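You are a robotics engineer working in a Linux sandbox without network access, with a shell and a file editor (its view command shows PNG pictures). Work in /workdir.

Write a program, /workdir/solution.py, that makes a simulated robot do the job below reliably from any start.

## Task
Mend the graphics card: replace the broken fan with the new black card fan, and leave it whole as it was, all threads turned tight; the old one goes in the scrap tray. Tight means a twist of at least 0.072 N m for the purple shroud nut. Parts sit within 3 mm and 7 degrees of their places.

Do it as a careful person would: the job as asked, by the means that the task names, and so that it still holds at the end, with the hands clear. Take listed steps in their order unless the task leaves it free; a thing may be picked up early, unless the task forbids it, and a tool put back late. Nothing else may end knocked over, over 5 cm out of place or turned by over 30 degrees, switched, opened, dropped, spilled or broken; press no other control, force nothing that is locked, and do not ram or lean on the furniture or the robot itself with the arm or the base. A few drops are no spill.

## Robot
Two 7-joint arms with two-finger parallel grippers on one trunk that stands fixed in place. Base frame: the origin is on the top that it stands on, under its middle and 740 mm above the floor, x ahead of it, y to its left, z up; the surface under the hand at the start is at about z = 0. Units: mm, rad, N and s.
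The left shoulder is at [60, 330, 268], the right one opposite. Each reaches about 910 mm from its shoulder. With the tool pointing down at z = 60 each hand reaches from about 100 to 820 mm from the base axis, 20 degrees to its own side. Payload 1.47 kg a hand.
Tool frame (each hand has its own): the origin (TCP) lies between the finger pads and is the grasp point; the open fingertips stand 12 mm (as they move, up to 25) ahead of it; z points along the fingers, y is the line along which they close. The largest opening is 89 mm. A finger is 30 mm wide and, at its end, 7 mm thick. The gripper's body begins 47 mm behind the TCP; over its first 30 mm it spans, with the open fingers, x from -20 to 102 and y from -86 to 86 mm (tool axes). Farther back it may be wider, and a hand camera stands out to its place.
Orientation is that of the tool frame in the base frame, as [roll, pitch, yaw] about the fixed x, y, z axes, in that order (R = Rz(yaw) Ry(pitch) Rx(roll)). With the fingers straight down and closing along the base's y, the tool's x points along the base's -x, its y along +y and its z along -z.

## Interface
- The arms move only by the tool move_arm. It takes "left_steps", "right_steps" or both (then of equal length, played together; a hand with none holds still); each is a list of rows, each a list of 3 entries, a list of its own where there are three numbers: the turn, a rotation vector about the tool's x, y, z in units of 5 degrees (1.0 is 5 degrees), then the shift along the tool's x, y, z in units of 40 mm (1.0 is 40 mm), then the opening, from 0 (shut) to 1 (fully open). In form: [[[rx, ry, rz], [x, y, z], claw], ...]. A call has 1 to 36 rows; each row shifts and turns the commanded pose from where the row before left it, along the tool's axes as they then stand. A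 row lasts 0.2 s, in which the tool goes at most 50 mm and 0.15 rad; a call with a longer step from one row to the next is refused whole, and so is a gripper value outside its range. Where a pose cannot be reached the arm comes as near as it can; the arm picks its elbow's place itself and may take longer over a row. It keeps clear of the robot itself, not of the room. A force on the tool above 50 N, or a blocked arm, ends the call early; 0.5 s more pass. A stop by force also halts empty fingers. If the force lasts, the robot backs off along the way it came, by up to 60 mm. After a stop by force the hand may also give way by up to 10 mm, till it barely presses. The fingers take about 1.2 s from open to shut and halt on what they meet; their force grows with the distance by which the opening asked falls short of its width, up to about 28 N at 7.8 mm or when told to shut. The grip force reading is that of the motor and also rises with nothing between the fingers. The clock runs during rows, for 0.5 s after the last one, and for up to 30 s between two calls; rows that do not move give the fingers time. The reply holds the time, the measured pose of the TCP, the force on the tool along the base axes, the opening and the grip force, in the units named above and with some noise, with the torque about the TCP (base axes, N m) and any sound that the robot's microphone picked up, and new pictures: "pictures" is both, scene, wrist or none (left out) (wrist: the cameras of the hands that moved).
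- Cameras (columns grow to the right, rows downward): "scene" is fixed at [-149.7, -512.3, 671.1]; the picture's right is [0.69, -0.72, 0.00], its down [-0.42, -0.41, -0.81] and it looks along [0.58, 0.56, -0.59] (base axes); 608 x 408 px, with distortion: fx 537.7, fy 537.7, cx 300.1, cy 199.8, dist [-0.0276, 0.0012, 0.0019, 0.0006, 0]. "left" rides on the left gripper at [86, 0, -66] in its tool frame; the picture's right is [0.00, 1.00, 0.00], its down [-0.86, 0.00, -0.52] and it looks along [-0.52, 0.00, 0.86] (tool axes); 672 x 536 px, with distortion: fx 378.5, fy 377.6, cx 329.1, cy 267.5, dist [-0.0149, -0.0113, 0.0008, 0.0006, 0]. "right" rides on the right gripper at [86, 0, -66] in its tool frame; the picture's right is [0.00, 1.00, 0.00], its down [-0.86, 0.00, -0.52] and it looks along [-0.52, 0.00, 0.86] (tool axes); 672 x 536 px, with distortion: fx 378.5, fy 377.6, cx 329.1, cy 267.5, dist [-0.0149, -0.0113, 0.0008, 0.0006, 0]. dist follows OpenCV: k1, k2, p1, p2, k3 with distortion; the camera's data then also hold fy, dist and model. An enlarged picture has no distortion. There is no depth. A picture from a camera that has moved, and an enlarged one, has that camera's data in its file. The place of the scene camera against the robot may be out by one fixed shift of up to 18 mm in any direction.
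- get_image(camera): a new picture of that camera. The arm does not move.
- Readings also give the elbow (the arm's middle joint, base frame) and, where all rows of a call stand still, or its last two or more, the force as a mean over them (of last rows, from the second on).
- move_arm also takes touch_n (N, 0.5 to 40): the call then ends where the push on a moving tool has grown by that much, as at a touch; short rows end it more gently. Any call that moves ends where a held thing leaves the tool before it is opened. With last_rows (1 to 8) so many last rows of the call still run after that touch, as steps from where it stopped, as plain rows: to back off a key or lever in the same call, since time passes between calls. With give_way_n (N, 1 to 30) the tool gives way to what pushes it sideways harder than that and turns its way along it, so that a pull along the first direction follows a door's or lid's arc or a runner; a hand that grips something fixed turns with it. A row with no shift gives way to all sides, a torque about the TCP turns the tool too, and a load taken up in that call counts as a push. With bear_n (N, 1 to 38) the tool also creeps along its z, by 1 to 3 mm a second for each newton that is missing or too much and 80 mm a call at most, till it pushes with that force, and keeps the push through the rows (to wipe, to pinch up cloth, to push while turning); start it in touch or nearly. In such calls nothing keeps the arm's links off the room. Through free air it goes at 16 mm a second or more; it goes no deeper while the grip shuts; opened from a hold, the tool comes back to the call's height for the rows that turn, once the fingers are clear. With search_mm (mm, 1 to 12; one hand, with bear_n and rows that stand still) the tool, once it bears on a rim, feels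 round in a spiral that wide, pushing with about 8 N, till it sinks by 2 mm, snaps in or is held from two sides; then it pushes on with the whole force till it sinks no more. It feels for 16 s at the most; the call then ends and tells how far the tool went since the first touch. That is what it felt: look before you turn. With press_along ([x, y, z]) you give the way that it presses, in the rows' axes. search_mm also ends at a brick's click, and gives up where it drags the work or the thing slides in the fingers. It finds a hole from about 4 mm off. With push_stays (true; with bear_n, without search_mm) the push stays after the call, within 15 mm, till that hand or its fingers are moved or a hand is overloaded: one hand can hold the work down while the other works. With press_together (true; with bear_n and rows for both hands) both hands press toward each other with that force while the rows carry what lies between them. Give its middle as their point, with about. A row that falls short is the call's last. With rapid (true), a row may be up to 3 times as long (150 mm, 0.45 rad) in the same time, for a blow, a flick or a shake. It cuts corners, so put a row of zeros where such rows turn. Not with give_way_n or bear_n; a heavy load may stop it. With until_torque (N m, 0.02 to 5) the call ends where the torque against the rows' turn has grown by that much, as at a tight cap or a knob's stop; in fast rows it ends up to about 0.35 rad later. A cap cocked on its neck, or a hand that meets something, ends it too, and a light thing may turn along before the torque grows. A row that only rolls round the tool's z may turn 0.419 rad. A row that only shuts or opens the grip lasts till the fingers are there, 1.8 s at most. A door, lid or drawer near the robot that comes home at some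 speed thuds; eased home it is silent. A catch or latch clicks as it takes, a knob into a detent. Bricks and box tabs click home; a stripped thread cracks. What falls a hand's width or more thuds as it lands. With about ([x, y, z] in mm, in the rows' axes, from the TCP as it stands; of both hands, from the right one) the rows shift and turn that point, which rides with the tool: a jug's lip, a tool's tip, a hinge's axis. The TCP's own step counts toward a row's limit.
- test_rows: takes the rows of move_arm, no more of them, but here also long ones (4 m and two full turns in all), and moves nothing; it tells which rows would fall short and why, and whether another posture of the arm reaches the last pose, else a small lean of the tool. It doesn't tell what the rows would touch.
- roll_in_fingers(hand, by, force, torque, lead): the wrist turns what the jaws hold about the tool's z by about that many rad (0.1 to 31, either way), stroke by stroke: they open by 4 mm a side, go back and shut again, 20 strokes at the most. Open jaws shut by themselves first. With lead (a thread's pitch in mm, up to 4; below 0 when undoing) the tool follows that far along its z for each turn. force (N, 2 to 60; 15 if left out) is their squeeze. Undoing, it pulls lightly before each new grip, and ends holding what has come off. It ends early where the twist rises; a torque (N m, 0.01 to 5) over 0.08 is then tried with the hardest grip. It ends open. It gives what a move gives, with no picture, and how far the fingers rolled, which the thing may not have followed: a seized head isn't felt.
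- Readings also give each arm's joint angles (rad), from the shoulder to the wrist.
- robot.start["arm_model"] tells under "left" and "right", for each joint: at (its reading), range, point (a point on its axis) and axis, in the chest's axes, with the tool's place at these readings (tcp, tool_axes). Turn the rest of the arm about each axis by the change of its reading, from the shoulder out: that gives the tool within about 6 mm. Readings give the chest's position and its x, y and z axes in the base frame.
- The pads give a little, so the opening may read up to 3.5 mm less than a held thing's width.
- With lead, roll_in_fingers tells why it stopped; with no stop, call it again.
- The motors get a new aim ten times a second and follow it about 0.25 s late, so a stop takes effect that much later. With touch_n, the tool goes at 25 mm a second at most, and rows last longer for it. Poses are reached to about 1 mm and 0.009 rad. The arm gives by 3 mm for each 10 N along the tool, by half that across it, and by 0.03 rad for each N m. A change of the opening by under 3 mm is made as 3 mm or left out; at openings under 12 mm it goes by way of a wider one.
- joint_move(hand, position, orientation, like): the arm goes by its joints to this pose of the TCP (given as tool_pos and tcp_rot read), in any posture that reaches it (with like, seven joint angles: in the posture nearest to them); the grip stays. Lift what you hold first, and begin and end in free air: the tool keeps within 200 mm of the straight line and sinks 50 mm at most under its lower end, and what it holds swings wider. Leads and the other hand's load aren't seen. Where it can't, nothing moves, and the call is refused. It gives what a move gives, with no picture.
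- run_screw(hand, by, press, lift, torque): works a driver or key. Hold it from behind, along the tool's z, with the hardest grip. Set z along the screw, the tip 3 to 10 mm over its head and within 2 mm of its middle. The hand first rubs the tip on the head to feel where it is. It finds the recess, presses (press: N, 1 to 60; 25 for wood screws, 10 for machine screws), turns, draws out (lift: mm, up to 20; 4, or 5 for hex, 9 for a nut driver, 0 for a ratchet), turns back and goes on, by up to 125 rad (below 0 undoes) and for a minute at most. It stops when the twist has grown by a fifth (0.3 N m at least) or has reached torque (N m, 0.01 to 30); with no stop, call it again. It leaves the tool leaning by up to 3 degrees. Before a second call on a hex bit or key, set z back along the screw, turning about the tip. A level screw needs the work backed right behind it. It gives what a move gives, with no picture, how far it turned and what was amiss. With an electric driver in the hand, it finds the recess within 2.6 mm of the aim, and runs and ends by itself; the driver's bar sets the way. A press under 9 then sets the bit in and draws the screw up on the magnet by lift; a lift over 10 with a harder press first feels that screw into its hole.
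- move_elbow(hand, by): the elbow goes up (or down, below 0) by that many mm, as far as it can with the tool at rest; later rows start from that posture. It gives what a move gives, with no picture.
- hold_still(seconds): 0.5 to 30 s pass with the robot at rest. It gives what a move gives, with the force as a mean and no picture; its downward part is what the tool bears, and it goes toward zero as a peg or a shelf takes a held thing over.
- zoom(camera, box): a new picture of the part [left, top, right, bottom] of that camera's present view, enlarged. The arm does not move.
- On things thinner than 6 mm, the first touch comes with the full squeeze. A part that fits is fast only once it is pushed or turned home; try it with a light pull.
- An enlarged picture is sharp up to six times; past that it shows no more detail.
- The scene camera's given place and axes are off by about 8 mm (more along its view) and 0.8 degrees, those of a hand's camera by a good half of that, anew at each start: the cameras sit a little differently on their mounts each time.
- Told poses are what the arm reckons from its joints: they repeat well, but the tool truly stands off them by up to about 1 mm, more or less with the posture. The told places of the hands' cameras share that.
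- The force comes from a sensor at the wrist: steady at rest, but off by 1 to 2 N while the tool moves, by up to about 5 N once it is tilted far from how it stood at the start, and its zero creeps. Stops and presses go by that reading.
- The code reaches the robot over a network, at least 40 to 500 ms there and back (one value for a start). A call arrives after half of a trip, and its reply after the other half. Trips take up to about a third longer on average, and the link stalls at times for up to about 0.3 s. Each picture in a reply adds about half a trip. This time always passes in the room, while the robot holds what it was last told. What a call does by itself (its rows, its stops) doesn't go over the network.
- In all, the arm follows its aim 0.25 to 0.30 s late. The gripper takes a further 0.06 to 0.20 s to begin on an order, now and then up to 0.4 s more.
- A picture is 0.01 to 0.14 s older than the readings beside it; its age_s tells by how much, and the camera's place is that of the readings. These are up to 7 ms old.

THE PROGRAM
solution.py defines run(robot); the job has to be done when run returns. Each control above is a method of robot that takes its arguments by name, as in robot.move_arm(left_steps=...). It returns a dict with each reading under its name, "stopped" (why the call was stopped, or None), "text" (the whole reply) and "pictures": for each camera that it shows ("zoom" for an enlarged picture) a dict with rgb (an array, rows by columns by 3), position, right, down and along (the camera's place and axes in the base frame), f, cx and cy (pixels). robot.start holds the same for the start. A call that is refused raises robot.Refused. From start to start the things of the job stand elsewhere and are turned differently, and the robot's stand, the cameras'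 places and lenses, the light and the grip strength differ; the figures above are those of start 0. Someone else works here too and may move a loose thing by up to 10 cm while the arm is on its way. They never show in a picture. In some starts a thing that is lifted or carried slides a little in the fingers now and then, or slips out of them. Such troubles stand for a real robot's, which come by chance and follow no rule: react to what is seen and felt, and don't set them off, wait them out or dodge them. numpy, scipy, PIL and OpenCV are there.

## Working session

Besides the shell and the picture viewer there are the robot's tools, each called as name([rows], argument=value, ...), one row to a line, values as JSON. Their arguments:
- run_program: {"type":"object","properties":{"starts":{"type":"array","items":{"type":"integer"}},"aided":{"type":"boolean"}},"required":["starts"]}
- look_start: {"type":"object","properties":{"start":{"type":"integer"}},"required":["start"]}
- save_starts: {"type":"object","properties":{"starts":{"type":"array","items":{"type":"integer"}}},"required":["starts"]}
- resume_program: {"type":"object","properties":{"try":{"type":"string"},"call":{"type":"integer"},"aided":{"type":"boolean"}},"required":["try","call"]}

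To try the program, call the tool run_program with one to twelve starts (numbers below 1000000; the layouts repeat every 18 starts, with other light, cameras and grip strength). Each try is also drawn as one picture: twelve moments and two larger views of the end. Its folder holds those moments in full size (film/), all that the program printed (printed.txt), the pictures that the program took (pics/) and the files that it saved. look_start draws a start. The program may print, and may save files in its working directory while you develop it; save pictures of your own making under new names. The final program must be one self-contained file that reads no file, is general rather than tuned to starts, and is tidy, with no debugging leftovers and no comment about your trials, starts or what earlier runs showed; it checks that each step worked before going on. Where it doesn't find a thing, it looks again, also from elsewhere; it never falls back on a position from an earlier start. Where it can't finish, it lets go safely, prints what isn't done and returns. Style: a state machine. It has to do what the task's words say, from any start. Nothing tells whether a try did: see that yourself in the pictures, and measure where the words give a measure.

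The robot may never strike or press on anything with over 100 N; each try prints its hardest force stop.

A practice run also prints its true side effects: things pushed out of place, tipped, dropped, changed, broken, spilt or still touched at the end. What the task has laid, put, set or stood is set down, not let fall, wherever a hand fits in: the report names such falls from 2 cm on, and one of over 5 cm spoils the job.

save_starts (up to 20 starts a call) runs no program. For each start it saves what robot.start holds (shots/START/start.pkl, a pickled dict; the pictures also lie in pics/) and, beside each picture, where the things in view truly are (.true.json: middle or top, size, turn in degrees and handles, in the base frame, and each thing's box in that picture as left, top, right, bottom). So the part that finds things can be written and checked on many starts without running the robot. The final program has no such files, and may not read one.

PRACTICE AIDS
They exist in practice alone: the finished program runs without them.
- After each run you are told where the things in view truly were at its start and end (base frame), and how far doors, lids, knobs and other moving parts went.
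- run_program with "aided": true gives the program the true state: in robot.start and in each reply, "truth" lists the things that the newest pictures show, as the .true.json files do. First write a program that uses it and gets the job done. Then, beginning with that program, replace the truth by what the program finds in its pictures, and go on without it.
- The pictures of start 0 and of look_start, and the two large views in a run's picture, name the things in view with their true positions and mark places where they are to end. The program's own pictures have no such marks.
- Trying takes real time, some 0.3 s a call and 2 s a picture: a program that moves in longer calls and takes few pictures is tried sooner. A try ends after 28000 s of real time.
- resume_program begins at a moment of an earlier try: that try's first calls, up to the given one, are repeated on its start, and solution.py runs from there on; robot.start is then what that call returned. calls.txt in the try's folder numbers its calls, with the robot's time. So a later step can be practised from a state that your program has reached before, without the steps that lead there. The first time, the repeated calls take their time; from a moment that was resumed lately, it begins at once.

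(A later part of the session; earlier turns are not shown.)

View /workdir/runs/044_start231/film.png

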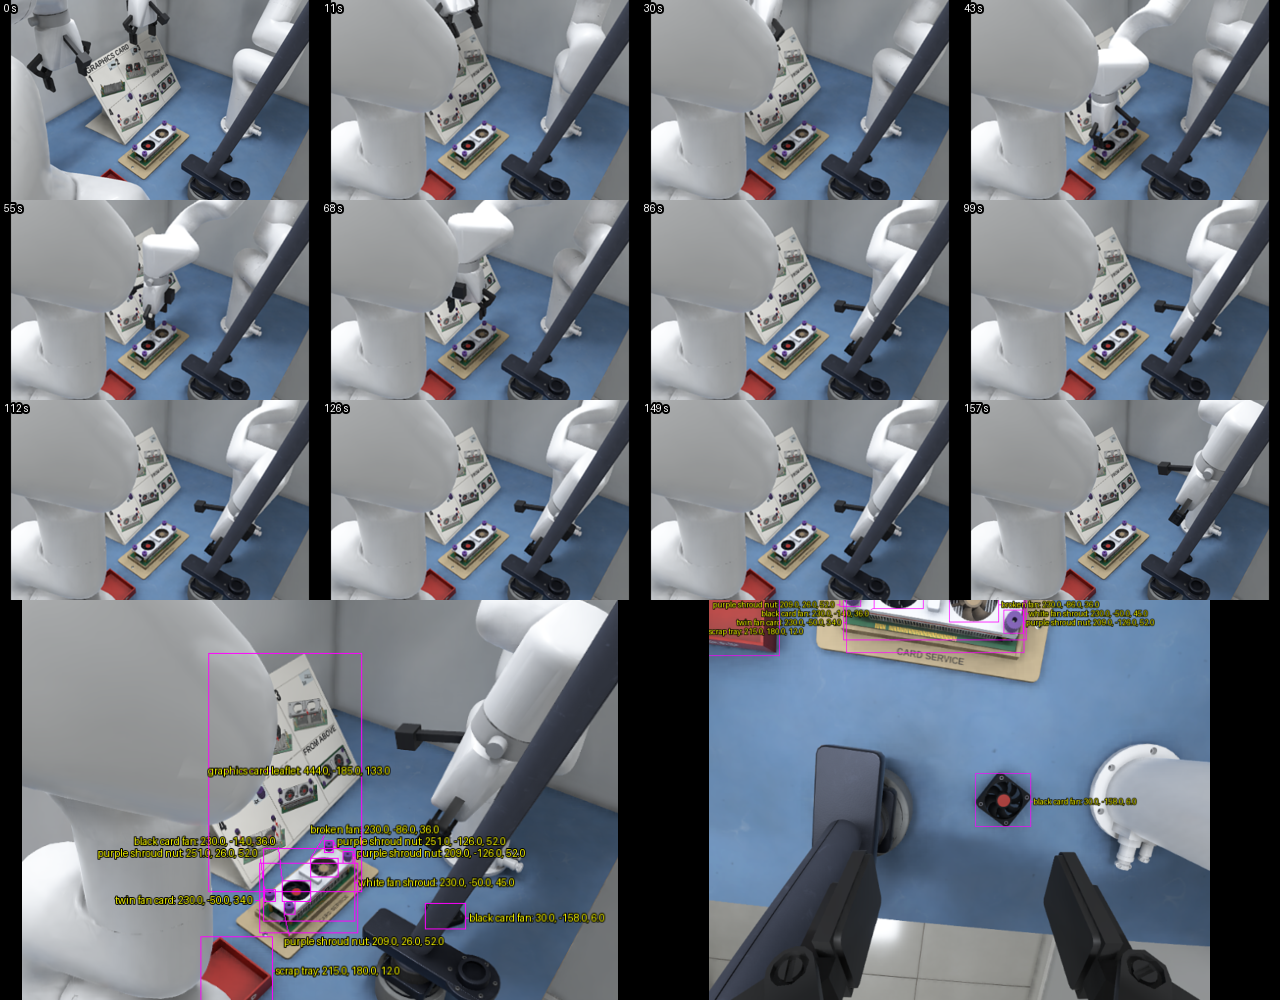

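```bash
cd /workdir; wc -l src/*; cat src/a_head.py src/b_arm.py
```

```text
   69 src/a_head.py
  262 src/b_arm.py
  190 src/c_see.py
  341 src/d_parts.py
  128 src/e_bench.py
  287 src/f_hand.py
  338 src/g_job.py
 1615 total
"""Mend the graphics card: swap its broken fan for the spare one and close it up again.

Lengths are in mm, angles in rad and forces in N. Poses are 4 x 4 matrices in the base frame.
"""
from collections import Counter, namedtuple
from contextlib import suppress
from dataclasses import dataclass, replace
from itertools import combinations, product

import cv2
import numpy as np
from scipy import ndimage
from scipy.optimize import least_squares
from scipy.spatial.transform import Rotation

PI = np.pi
UP = np.array([0.0, 0.0, 1.0])


class Setback(Exception):
    """A step did not work; the state machine looks at the bench again and carries on."""


def rotation(vector):
    return cv2.Rodrigues(np.asarray(vector, float))[0]


def pose_of(place, yaw=0.0):
    pose = np.eye(4)
    pose[:3, :3], pose[:3, 3] = rotation(yaw * UP), place
    return pose


def nudged(pose, change):
    step = np.eye(4)
    step[:3, :3], step[:3, 3] = rotation(change[3:]), change[:3]
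    return pose @ step


def apply(pose, points):
    return np.asarray(points, float) @ pose[:3, :3].T + pose[:3, 3]


def yaw_of(pose):
    return np.arctan2(pose[1, 0], pose[0, 0])


def tilt_of(pose):
    return np.arccos(np.clip(pose[2, 2], -1, 1))


def wrap(angle, period=2 * PI):
    return (angle + period / 2) % period - period / 2


def levelled(pose, height):
    return pose_of([*pose[:2, 3], height], yaw_of(pose))


def turned_to(pose, heading, period):
    """The same part, described with its x axis as near to a heading as its symmetry allows."""
    turn = heading - yaw_of(pose)
    return nudged(pose, [0, 0, 0, 0, 0, turn - (wrap(turn, period) if period else 0)])


def length(vector):
    return np.linalg.norm(vector, axis=-1)


# ---------------------------------------------------------------- the arms

FULL_OPENING = 89.0
ROWS_PER_CALL = 36
WRIST_RANGE = 2.85
WRIST_BEHIND = 250.0
ROOMY_RADIUS = 255.0
LONGEST_LEG = (250.0, 0.45, 400.0, 2.4)
ELBOW_ROOM = 120.0


class Spot(namedtuple('Spot', 'x y z heading tip_x tip_y', defaults=[0.0, 0.0])):
    """A tool pose: fingers down and the camera's side toward a heading, then tipped about the base's x and y axes."""

    @classmethod
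    def of(cls, pose, heading):
        """The spot of a pose, with its heading within half a turn of the given one."""
        tip = np.cross(pose[:3, 2], UP) / np.sinc(1 - tilt_of(pose) / PI)
        return cls(*pose[:3, 3], heading + wrap(yaw_of(rotation(-tip) @ pose[:3, :3]) - heading), *tip[:2])

    @property
    def place(self):
        return np.array(self[:3])

    @property
    def lean(self):
        return length(self[4:])

    @property
    def pose(self):
        pose = pose_of(self.place, self.heading)
        pose[:3, :3] = rotation([*self[4:], 0]) @ pose[:3, :3] * [1, -1, -1]
        return pose

    def at(self, z):
        return self._replace(z=z)

    def spun(self, turn):
        return self._replace(heading=self.heading + turn)

    def shifted(self, by):
        return Spot(*(self.place + by), *self[3:])


class Arm:
    """One arm. It keeps track of the commanded pose, since rows are steps from there."""

    def __init__(self, bench, side):
        self.bench, self.robot, self.side = bench, bench.robot, side
        start = self.robot.start
        model = start['arm_model'][side]
        chest = pose_of(start['chest position'])
        chest[:3, :3] = np.array(start['chest axes']).T
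        self.zero = np.array(model['at'])
        self.limits = np.array(model['range'])
        self.pivots = apply(chest, model['point'])
        self.axes = np.array(model['axis']) @ chest[:3, :3].T
        self.axes /= length(self.axes)[:, None]
        self.tool = pose_of(model['tcp'])
        self.tool[:3, :3] = np.array(model['tool_axes']).T
        self.tool = chest @ self.tool
        self.base = self.pivots[0, :2]
        self.gap = min(FULL_OPENING, self.opening)
        self.adopt(PI)

    def read(self, name):
        return self.bench.reply[f'{self.side}_{name}']

    @property
    def pose(self):
        pose = pose_of(self.read('tool_pos'))
        pose[:3, :3] = Rotation.from_euler('xyz', self.read('tcp_rot')).as_matrix()
        return pose

    @property
    def place(self):
        return np.array(self.read('tool_pos'), float)

    @property
    def opening(self):
        return self.read('opening')

    @property
    def force(self):
        return np.array(self.bench.reply.get(f'{self.side}_mean force', self.read('contact_force')), float)

    def adopt(self, heading):
        """Take the measured pose for the commanded one."""
        self.aim, self.spot, self.trust = self.pose, Spot.of(self.pose, heading), 1

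    def bearing(self, place):
        """The heading at which the last joint stands in the middle of its range."""
        return np.arctan2(*(np.asarray(place[:2]) - self.base)[::-1])

    def facing(self, place, heading, lean=0.0):
        """The spot at a place with the fingers tipped toward a heading."""
        middle = self.bearing(place)
        return Spot(*place, middle + wrap(heading - middle), lean * np.sin(heading), -lean * np.cos(heading))

    def spot_of(self, pose):
        return Spot.of(pose, self.bearing(pose[:3, 3]))

    def roll(self, spot):
        """How far the last joint stands from the middle of its range at a spot."""
        return abs(spot.heading - self.bearing(spot))

    def forward(self, joints):
        carried, pivots, axes = np.eye(4), [], []
        turns = Rotation.from_rotvec(self.axes * (joints - self.zero)[:, None]).as_matrix()
        for pivot, axis, turn in zip(self.pivots, self.axes, turns):
            pivots.append(apply(carried, pivot))
            axes.append(carried[:3, :3] @ axis)
            step = pose_of(pivot - turn @ pivot)
            step[:3, :3] = turn
            carried = carried @ step
        return carried @ self.tool, np.array(pivots), np.array(axes)

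    def posture(self, spot):
        """Joint angles for a spot, with the elbow up and the arm as nearly in one plane as may be."""
        middle, way = self.bearing(spot), np.sign(self.axes[0, 2])
        like = np.array([way * middle, -0.3, 0.0, 2.2, 0.0, 1.25, way * (middle - spot.heading)])
        stiff = np.array([0.05, 0.05, 1.0, 0.05, 1.0, 0.05, 0.01])
        joints, goal = like.copy(), spot.pose
        for pull in [0.01] * 40 + [0.0] * 20:
            pose, pivots, axes = self.forward(joints)
            error = np.r_[(goal - pose)[:3, 3] / 300, Rotation.from_matrix(goal[:3, :3] @ pose[:3, :3].T).as_rotvec()]
            slope = np.vstack([np.cross(axes, pose[:3, 3] - pivots).T / 300, axes.T])
            step = np.linalg.solve(slope.T @ slope + np.diag(pull * stiff + 1e-3),
                                   slope.T @ error + pull * stiff * (like - joints))
            joints = np.clip(joints + step / max(1, abs(step).max() / 0.4), *self.limits.T)
        return joints

    def cramp(self, spot):
        """How much too near to the base a spot brings the wrist, which would throw the elbow far back."""
        return max(0.0, ROOMY_RADIUS - length(apply(spot.pose, -WRIST_BEHIND * UP)[:2] - self.base))

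    def jump(self, spot, like=None):
        """Go by the joints, into a plain posture unless another is given."""
        like = self.posture(spot) if like is None else like
        self.bench.reply = self.robot.joint_move(
            hand=self.side, position=spot.place.tolist(), like=like.tolist(),
            orientation=Rotation.from_matrix(spot.pose[:3, :3]).as_euler('xyz').tolist())
        if self.bench.reply['stopped']:
            self.adopt(self.bearing(self.place))
            raise Setback(self.bench.reply['stopped'])
        self.spot, self.aim, self.trust = spot, spot.pose, 8

    def straighten(self):
        """Bring the elbow back up if it has swung to a side, in steps that leave the tool in its place."""
        joints, plain = np.array(self.read('joint angles')), self.posture(self.spot)
        swing = abs(plain - joints)[:3].max()
        if swing > 0.25:
            with suppress(self.robot.Refused):
                for like in np.linspace(joints, plain, int(swing / 0.45) + 2)[1:]:
                    self.jump(self.spot, like)
            note('elbow', swing, self.read('elbow'), self.place - self.spot.place)
            self.go(self.spot, rest=1)

    def plan(self, steps, stride, swing):
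        """Spot and finger gap for each row. A step is a spot to go straight to, or a gap to set."""
        here, gap = self.spot, self.gap
        path = [] if np.allclose(self.aim, here.pose) else [(here, gap)]
        for step in steps:
            if not isinstance(step, Spot):
                gap = min(float(step), FULL_OPENING)
                path.append((here, gap))
                continue
            leg = np.subtract(step, here)
            most = swing if np.allclose(np.delete(leg, 3), 0) else min(swing, 0.13)
            count = int(np.ceil(max(1, length(leg[:3]) / stride, (abs(leg[3]) + length(leg[4:])) / most)))
            path += [(Spot(*(here + leg * (k + 1) / count)), gap) for k in range(count)]
            here = step
        return path

    def rows(self, path):
        rows, before = [], self.aim
        for spot, gap in path:
            step = np.linalg.inv(before) @ spot.pose
            turn = Rotation.from_matrix(step[:3, :3]).as_rotvec() / np.radians(5)
            rows.append([turn.round(7).tolist(), (step[:3, 3] / 40).round(7).tolist(), gap / FULL_OPENING])
            before = spot.pose
        return {f'{self.side}_steps': rows}

    def reaches(self, *steps):
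        """Whether the arm can take the steps, and keeps its elbow off the side wall on the last of them."""
        elbows = (self.forward(self.posture(step))[1][3] for step in steps[-3:])
        if self.roll(steps[-1]) > WRIST_RANGE or any(elbow[1] < self.bench.table.side + ELBOW_ROOM for elbow in elbows):
            return False
        path = self.plan(steps, 400.0, 0.13)
        thinned = path[::-int(np.ceil(len(path) / ROWS_PER_CALL))][::-1]
        return 'every row is in reach' in self.robot.test_rows(**self.rows(thinned))['text']

    def move(self, *steps, stride=40.0, swing=0.13, rest=0, **options):
        """Take the steps; tells why the arm stopped early, or None."""
        path = self.plan(steps, stride, swing)
        path += path[-1:] * rest
        for k in range(0, len(path), ROWS_PER_CALL):
            part = path[k:k + ROWS_PER_CALL]
            self.bench.reply = self.robot.move_arm(**self.rows(part), **options)
            stopped, (goal, self.gap) = self.bench.reply['stopped'], part[-1]
            if stopped or 'bear_n' in options:
                guarded = stopped and options and 'bear_n' not in options and 'measured' not in stopped
                self.halt(goal, on_line=guarded)
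                return stopped
            self.spot, self.aim = goal, goal.pose
        if not options:
            self.trim(at_rest=rest > 1)
        return None

    def go(self, *steps, **options):
        """Take steps that nothing should stand in the way of."""
        stopped = self.move(*steps, **options)
        if stopped:
            raise Setback(stopped)
        if length(self.place - self.spot.place) > 6:
            self.adopt(self.spot.heading)
            raise Setback('the arm fell short')

    def route(self, spot, level):
        """Up to a level at least, round the arm's base in short legs, and down to a spot."""
        ends = [end.at(max(level, end.z)) for end in (self.spot, spot)]
        polar = np.array([[length(end[:2] - self.base), self.bearing(end), *end[2:]] for end in ends])
        legs = int((abs(polar[1] - polar[0])[:4] / LONGEST_LEG).max()) + 1
        stops = [Spot(*(self.base + radius * np.array([np.cos(bearing), np.sin(bearing)])), *rest)
                 for radius, bearing, *rest in np.linspace(*polar, legs + 1)[1:-1]]
        return [ends[0], *stops, ends[1], spot]

    def follow(self, route, *first, stride=40.0):
        """Take a route, and straighten the arm after each leg."""
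        steps = [*first, route[0]]
        for stop in route[1:-2]:
            self.go(*steps, stop, stride=stride)
            self.straighten()
            steps = []
        self.go(*steps, *route[-2:], stride=stride, rest=2)
        self.straighten()

    def wrench(self, turn):
        """Turn what is between the fingers about the tool's axis, with a harder grip than rows can give."""
        self.bench.reply = self.robot.roll_in_fingers(hand=self.side, by=turn, force=60, torque=0.4)
        self.gap = self.opening
        self.adopt(self.bearing(self.place))

    def halt(self, goal, on_line):
        """Take up the commanded pose after a call that ended short of its goal."""
        start, trust = np.array(self.spot), self.trust
        self.adopt((self.spot.heading + goal.heading) / 2)
        if on_line:
            leg = goal - start
            self.spot = Spot(*(start + leg * ((self.spot - start) @ leg) / (leg @ leg)))
            self.aim, self.trust = self.spot.pose, min(trust, 4)

    def trim(self, at_rest):
        """Let the readings in free air correct the record of the commanded pose: little by little, unless it is far out."""
        error = np.linalg.inv(self.aim) @ self.pose
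        change = np.r_[error[:3, 3], Rotation.from_matrix(error[:3, :3]).as_rotvec()]
        close = length(change[:3]) < 3 and length(change[3:]) < 0.02
        if self.opening < self.gap + 4 and (close or at_rest and length(self.force) < 3):
            self.trust = min(self.trust + 1, 8) if close else 1
            self.aim = nudged(self.aim, change / self.trust)
```

```bash
cd /workdir; cat src/f_hand.py
```

```text
# ---------------------------------------------------------------- finding, taking and putting parts

TRAVEL_HEIGHT = 105.0
CARRY_CLEARANCE = 66.0
ROBOT_FRONT = 110.0
FARTHEST_STRAY = 400.0
LEANS = (0.0, -0.2, 0.2, -0.35, 0.35, -0.5, 0.5)
IN_HAND = (2, 0.5, 1.5, 0.01, 0.1, 0.02)
GOOD_SUPPORT = 0.55

Grasp = namedtuple('Grasp', 'cost spot clash lean aside')


def hand_points(gap):
    """Points on the fingers with their linkages, the body, the wrist and the camera, in the tool frame."""
    z, out, side, x = np.meshgrid(np.arange(24, -80, -6.5), np.linspace(0, 1, 4), (1, -1), (1, -1))
    y = side * (gap / 2 + out * np.interp(z, [-47, -10, 10, 24], [52, 24, 13, 8]))
    fingers = np.stack([x * np.interp(z, [-10, 10], [20, 15]), y, z], -1).reshape(-1, 3)
    tips = product((-7.5, 0, 7.5), np.outer(gap / 2 + np.array([0, 4, 8]), (1, -1)).ravel(), [24])
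    body = product((-38, 38), (-38, -19, 0, 19, 38), (-40, -57, -75, -92))
    wrist = product((-50, 50), (-45, 0, 45), (-110, -180, -250, -320))
    return np.array([*fingers, *tips, *body, *wrist, *product((80, 112), (-22, 22), [-48])])


class Hand:
    """Handles loose parts with the working arm."""

    def __init__(self, bench):
        self.bench, self.arm = bench, bench.arm
        self.parts, self.failed = [], []
        self.held = self.grip = None

    def others(self, part):
        return [other for other in self.parts if other is not part and other is not self.held and not other.lost]

    def heights(self, points, part=None):
        """How high the known parts stand at these points, leaving one out."""
        return np.max([other.height(points) for other in self.others(part)], 0)

    def clash(self, points, part=None):
        """How deep points lie in what stands on the table, in all, leaving out one part."""
        return np.maximum(np.maximum(self.bench.table.height(points), self.heights(points, part)) - points[:, 2], 0).sum()

    def route(self, spot, level=TRAVEL_HEIGHT):
        """The lowest way to a spot on which the hand is clear of all that stands on the table."""
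        points = hand_points(self.arm.gap + 12)
        for level in np.arange(level, OUTLOOK_HEIGHT, 40):
            route = self.arm.route(spot, level)
            swept = np.concatenate([apply(Spot(*step).pose, points) for step in np.linspace(route[:-2], route[1:-1], 10).reshape(-1, 6)])
            if not self.clash(swept[swept[:, 0] > ROBOT_FRONT]):
                break
        return route

    def travel(self, spot, gap):
        self.arm.follow(self.route(spot), gap)

    # ------------------------------------------------------------ grasps

    def fingers_at(self, kind, pose, lean=0.0, aside=0.0):
        """The spot at which the fingers close along a part's y axis, with the part that far aside of their middle."""
        raised = 15 * abs(np.sin(lean)) + aside * np.sin(lean) - kind.depth
        tips = nudged(nudged(pose, [0, 0, raised, 0, -lean, 0]), [0, 0, 0, PI, 0, 0])
        return self.arm.spot_of(tips @ pose_of([-aside, 0, -kind.reach]))

    def hover(self, kind, spot):
        """The spot straight back from a grasp from which the camera sees the whole part."""
        return spot.shifted(-spot.pose[:3, 2] * (kind.depth - kind.reach + kind.hover))

    def choose_grasp(self, part, turns=None, leans=LEANS, asides=None):
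        """The plainest grasp that is within reach and keeps the hand clear of other things, or None."""
        arm, kind, options, points = self.arm, part.kind, [], hand_points(part.kind.gap)
        period = PI if kind.period and part.fallen and not part.upside_down else kind.period or PI / 12
        for turn, lean, aside in product(turns or np.arange(0, 6.2, period), leans, asides or kind.asides):
            spot = self.fingers_at(kind, nudged(part.pose, [0, 0, 0, 0, 0, turn]), lean, aside)
            if arm.roll(spot) < WRIST_RANGE and lean * aside <= 0:
                clash = self.clash(apply(spot.pose, points), part)
                tried = sum(length(np.subtract(spot, other) * [1, 1, 1, 20, 50, 50]) < 6 for other in self.failed)
                cost = 3 * clash + 100 * tried + arm.cramp(spot) + 100 * abs(lean) + abs(aside) + arm.roll(spot)
                options.append(Grasp(cost, spot, clash, lean, aside))
        for grasp in sorted(options)[:60]:
            over = self.hover(kind, grasp.spot)
            if not self.clash(apply(over.pose, points)) and arm.reaches(*self.route(over), grasp.spot):
                return grasp
        return None

    def reach_down(self, spot, part):
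        """Lower the open fingers round a part. They may meet what it lies on a little early."""
        arm = self.arm
        if arm.move(spot, stride=5, touch_n=4, rest=1):
            if length(arm.place - spot.place) > 3:
                raise Setback(f'the fingers met something by the {part.name}')
            arm.go(arm.spot.shifted(UP))

    def take(self, part, grasp):
        if grasp is None:
            raise Setback(f'the {part.name} is out of reach')
        if self.arm.spot != self.hover(part.kind, grasp.spot):
            self.travel(self.hover(part.kind, grasp.spot), part.kind.gap)
        self.failed.append(grasp.spot)
        self.reach_down(grasp.spot, part)
        self.arm.go(0, rest=1)
        self.hold(part)
        self.failed.pop()

    def hold(self, part):
        """Take note of the part between the shut fingers, which centre it and square it up."""
        arm = self.arm
        if not part.kind.widths[0] < arm.opening < part.kind.widths[1]:
            raise Setback(f'the fingers missed the {part.name}')
        part.face(arm.spot.heading)
        grip = np.linalg.inv(arm.pose) @ part.pose
        self.held, self.grip = part, pose_of(grip[:3, 3] * [1, 0, 1])
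        self.grip[:3, :3] = Rotation.from_euler('xy', [PI, np.arctan2(-grip[2, 0], grip[0, 0])]).as_matrix()
        note('grip', grip[:3, 3], 'opening', arm.opening, 'spot', np.array(arm.spot))

    # ------------------------------------------------------------ finding

    def could_be(self, part, view, pose):
        """Whether what a view shows at a pose is neither another part of this kind nor a picture on something tall."""
        place = pose[:3, 3]
        others = [view.locate(view.project(other.place), place[2])[0] for other in self.others(part) if other.kind is part.kind]
        return all(length(other - place) > 9 for other in others) and self.bench.table.height(place) < 60

    def at_rest(self, part, view, pose):
        """Shift a pose along the line of sight to where the part would rest on the table or on a known part."""
        ray, feet = pose[:3, 3] - view.eye, np.arange(PLATE_TOP, -1, -1)
        places = view.eye + np.outer((feet + part.kind.height - view.eye[2]) / ray[2], ray)
        return pose_of(places[np.argmax(self.heights(places, part) >= feet)] - pose[:3, 3]) @ pose

    def guesses(self, part, look, views):
        """Rough poses of a part in two views: where both agree, else where each alone puts it."""
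        spotted = [[pose for pose in look.spot(view, part.place[2]) if self.could_be(part, view, pose)][:4] for view in views]
        agreed = []
        for pair in product(*spotted):
            place, gap = cross_sight(views, [pose[:3, 3] for pose in pair])
            if gap < 0.3 * max(part.kind.half) + 1 and look.freedom[2] and 0 < place[2] < 90:
                agreed += [pose_of(place - pose[:3, 3]) @ pose for pose in pair]
        return agreed or sum(spotted, [])

    def make_out(self, part, views):
        """A part's pose in two views, or None: as it should lie, and failing that, as it may lie after a fall."""
        kind, best = part.kind, Fit(None, 0.0)
        for look in kind.looks:
            starts = [kind.tumbled(pose, turn) for pose, turn in product(self.guesses(part, look, views), look.turns)]
            fits = [fit(views, look.shapes, pose, look.freedom, look.slack) for pose in [*starts, part.pose]]
            fits = [found for found in fits if self.could_be(part, views[1], found.pose) and -3 < found.pose[2, 3] < 90]
            if fits:
                found = fit(views, look.shapes, max(fits, key=lambda found: found.support).pose, look.freedom, look.slack)
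                note('sight', part.name, kind.looks.index(look), found.pose[:3, 3], 'off', (found.pose - part.pose)[:3, 3], 'tilt', tilt_of(found.pose), 'support', found.support)
                best = found if found.support > max(look.support, best.support) else best
            if best.support > 0.88:
                break
        return red_side_up(views, best.pose) if best.support and kind is BLACK_FAN else best.pose

    def examine(self, part):
        """Go over where a part was last seen and look at it from two sides; tells whether it is there."""
        arm, kind = self.arm, part.kind
        for _ in range(3):
            grasp, views = self.choose_grasp(part), []
            if grasp is None:
                return False
            over = self.hover(kind, grasp.spot)
            besides = [*sorted((over.spun(0.8), over.spun(-0.8)), key=arm.roll), over.shifted(60 * UP)]
            beside = next((spot for spot in besides if not self.clash(apply(spot.pose, hand_points(kind.gap)))), over)
            for spot in (beside, over):
                self.travel(spot, kind.gap)
                views.append(self.bench.zoom(part.place, 1.3 * max(kind.half) + 15 + 25 * (part.lost or part.fallen)))
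            pose = self.make_out(part, views)
            if pose is None:
                return False
            before, was_lost = part.pose, part.lost
            part.seen_at(pose)
            if not was_lost and length(part.place - before[:3, 3]) < 8:
                return True
        return False

    def search(self, part):
        """Look down on the table from all round, closely where a part was last, and examine what may be it."""
        bench, kind, last = self.bench, part.kind, levelled(part.pose, part.kind.height)
        tiles = last[:3, 3] + list(product((-110, 0, 110), (-110, 0, 110), [0]))
        for whole in bench.outlooks():
            views = [*(bench.zoom(tile, 60 + 1.2 * max(kind.half)) for tile in tiles if whole.shows(whole.project(tile))), whole]
            leads = [self.at_rest(part, view, pose) for view, spot in product(views, {look.spot for look in kind.looks})
                     for pose in spot(view, kind.height) if self.could_be(part, view, pose)]
            tried = []
            for lead in sorted(leads, key=lambda pose: length((pose - last)[:3, 3])):
                if length((lead - last)[:2, 3]) < FARTHEST_STRAY and all(length(lead[:3, 3] - place) > 20 for place in tried):
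                    note('lead', part.name, lead[:3, 3])
                    tried.append(lead[:3, 3])
                    part.pose, part.lost = turned_to(lead, yaw_of(last), kind.period), True
                    if self.examine(part):
                        return True
        part.pose, part.lost = last, True
        return False

    def find(self, part):
        """End over a part with its pose known."""
        if (part.lost or not self.examine(part)) and not self.search(part):
            raise Setback(f'the {part.name} was not found')

    # ------------------------------------------------------------ carrying

    def check_hold(self):
        part = self.held
        part.pose = self.arm.pose @ self.grip
        if self.arm.opening < part.kind.widths[0] - 1 or 'left the tool' in (self.bench.reply['stopped'] or ''):
            self.held, part.lost = None, True
            raise Setback(f'the {part.name} slipped out of the fingers')

    def check_grip(self):
        """Look how the held part sits in the fingers."""
        part = self.held
        pose, support = fit([self.bench.zoom(part.place, 1.2 * max(part.kind.half) + 7)], part.kind.held_shapes, part.pose, IN_HAND)
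        change = np.linalg.inv(part.pose) @ pose
        note('slid', part.name, change[:3, 3], Rotation.from_matrix(change[:3, :3]).as_rotvec(), 'support', support)
        if support < GOOD_SUPPORT:
            raise Setback(f'the {part.name} has shifted in the fingers')
        part.pose, self.grip = pose, np.linalg.inv(self.arm.pose) @ pose

    def spot_for(self, goal):
        """The spot that brings the held part to a pose."""
        return self.arm.spot_of(goal @ np.linalg.inv(self.grip))

    def route_for(self, goal):
        """The way that takes the held part over all other parts to above a pose."""
        kind, spot = self.held.kind, self.spot_for(goal)
        feet = apply(self.grip, kind.corners - kind.height * UP)
        level = CARRY_CLEARANCE + kind.stance(self.held.slope * self.held.fallen) - kind.height / 2
        level += max(end.z - apply(end.pose, feet)[:, 2].min() for end in (self.arm.spot, spot))
        return self.route(spot.at(level), level)

    def can_put(self, goal):
        return self.arm.reaches(*self.route_for(goal), self.spot_for(goal))

    def carry(self, goal):
        """Bring the held part over a pose."""
        arm = self.arm
        try:
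            arm.go(arm.spot.at(max(self.route_for(goal)[-1].z, arm.spot.z)), stride=10)
            arm.follow(self.route_for(goal), stride=18)
        finally:
            self.check_hold()

    def lower(self, goal, slow=6.0):
        """Lower the held part to a pose, slowly at the end; tells how far above it the part came to rest."""
        arm, spot = self.arm, self.spot_for(goal)
        arm.move(spot.at(arm.spot.z))
        self.check_hold()
        stopped = arm.move(spot.at(spot.z + slow), stride=5, touch_n=4)
        self.check_hold()
        if not stopped:
            arm.move(spot.at(spot.z - 6), stride=1.5, touch_n=2.5, rest=2)
            self.check_hold()
        note('lowered', self.held.place - goal[:3, 3], arm.force)
        return self.held.place[2] - goal[2, 3]

    def set_down(self, goal):
        self.carry(goal)
        if self.lower(goal) > 8:
            self.bench.table.block(goal[:3, 3], 30)
            raise Setback(f'something is in the way of the {self.held.name}')
        self.release()

    def insert(self, goal, slow, tolerance):
        """Lower the held part into its seat, feel round for it if the part rests on the rim, and let go."""
        arm = self.arm
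        if self.lower(goal, slow) > tolerance:
            spot = arm.spot
            arm.move(spot, bear_n=6, search_mm=3, press_along=(-UP @ spot.pose[:3, :3]).tolist())
            self.check_hold()
            note('felt', self.held.place - goal[:3, 3], arm.force, self.bench.reply['stopped'])
            if self.held.place[2] - goal[2, 3] > tolerance:
                raise Setback(f'the {self.held.name} does not go into its place')
            arm.go(spot.at(arm.spot.z))
            self.check_hold()
        self.release()

    def release(self):
        part, self.held = self.held, None
        part.pose = levelled(part.pose, part.place[2])
        self.arm.go(part.kind.gap, rest=1)
        self.rise()

    def rise(self):
        self.arm.move(self.arm.spot.at(max(TRAVEL_HEIGHT, self.arm.spot.z)), stride=20, rest=2)
```

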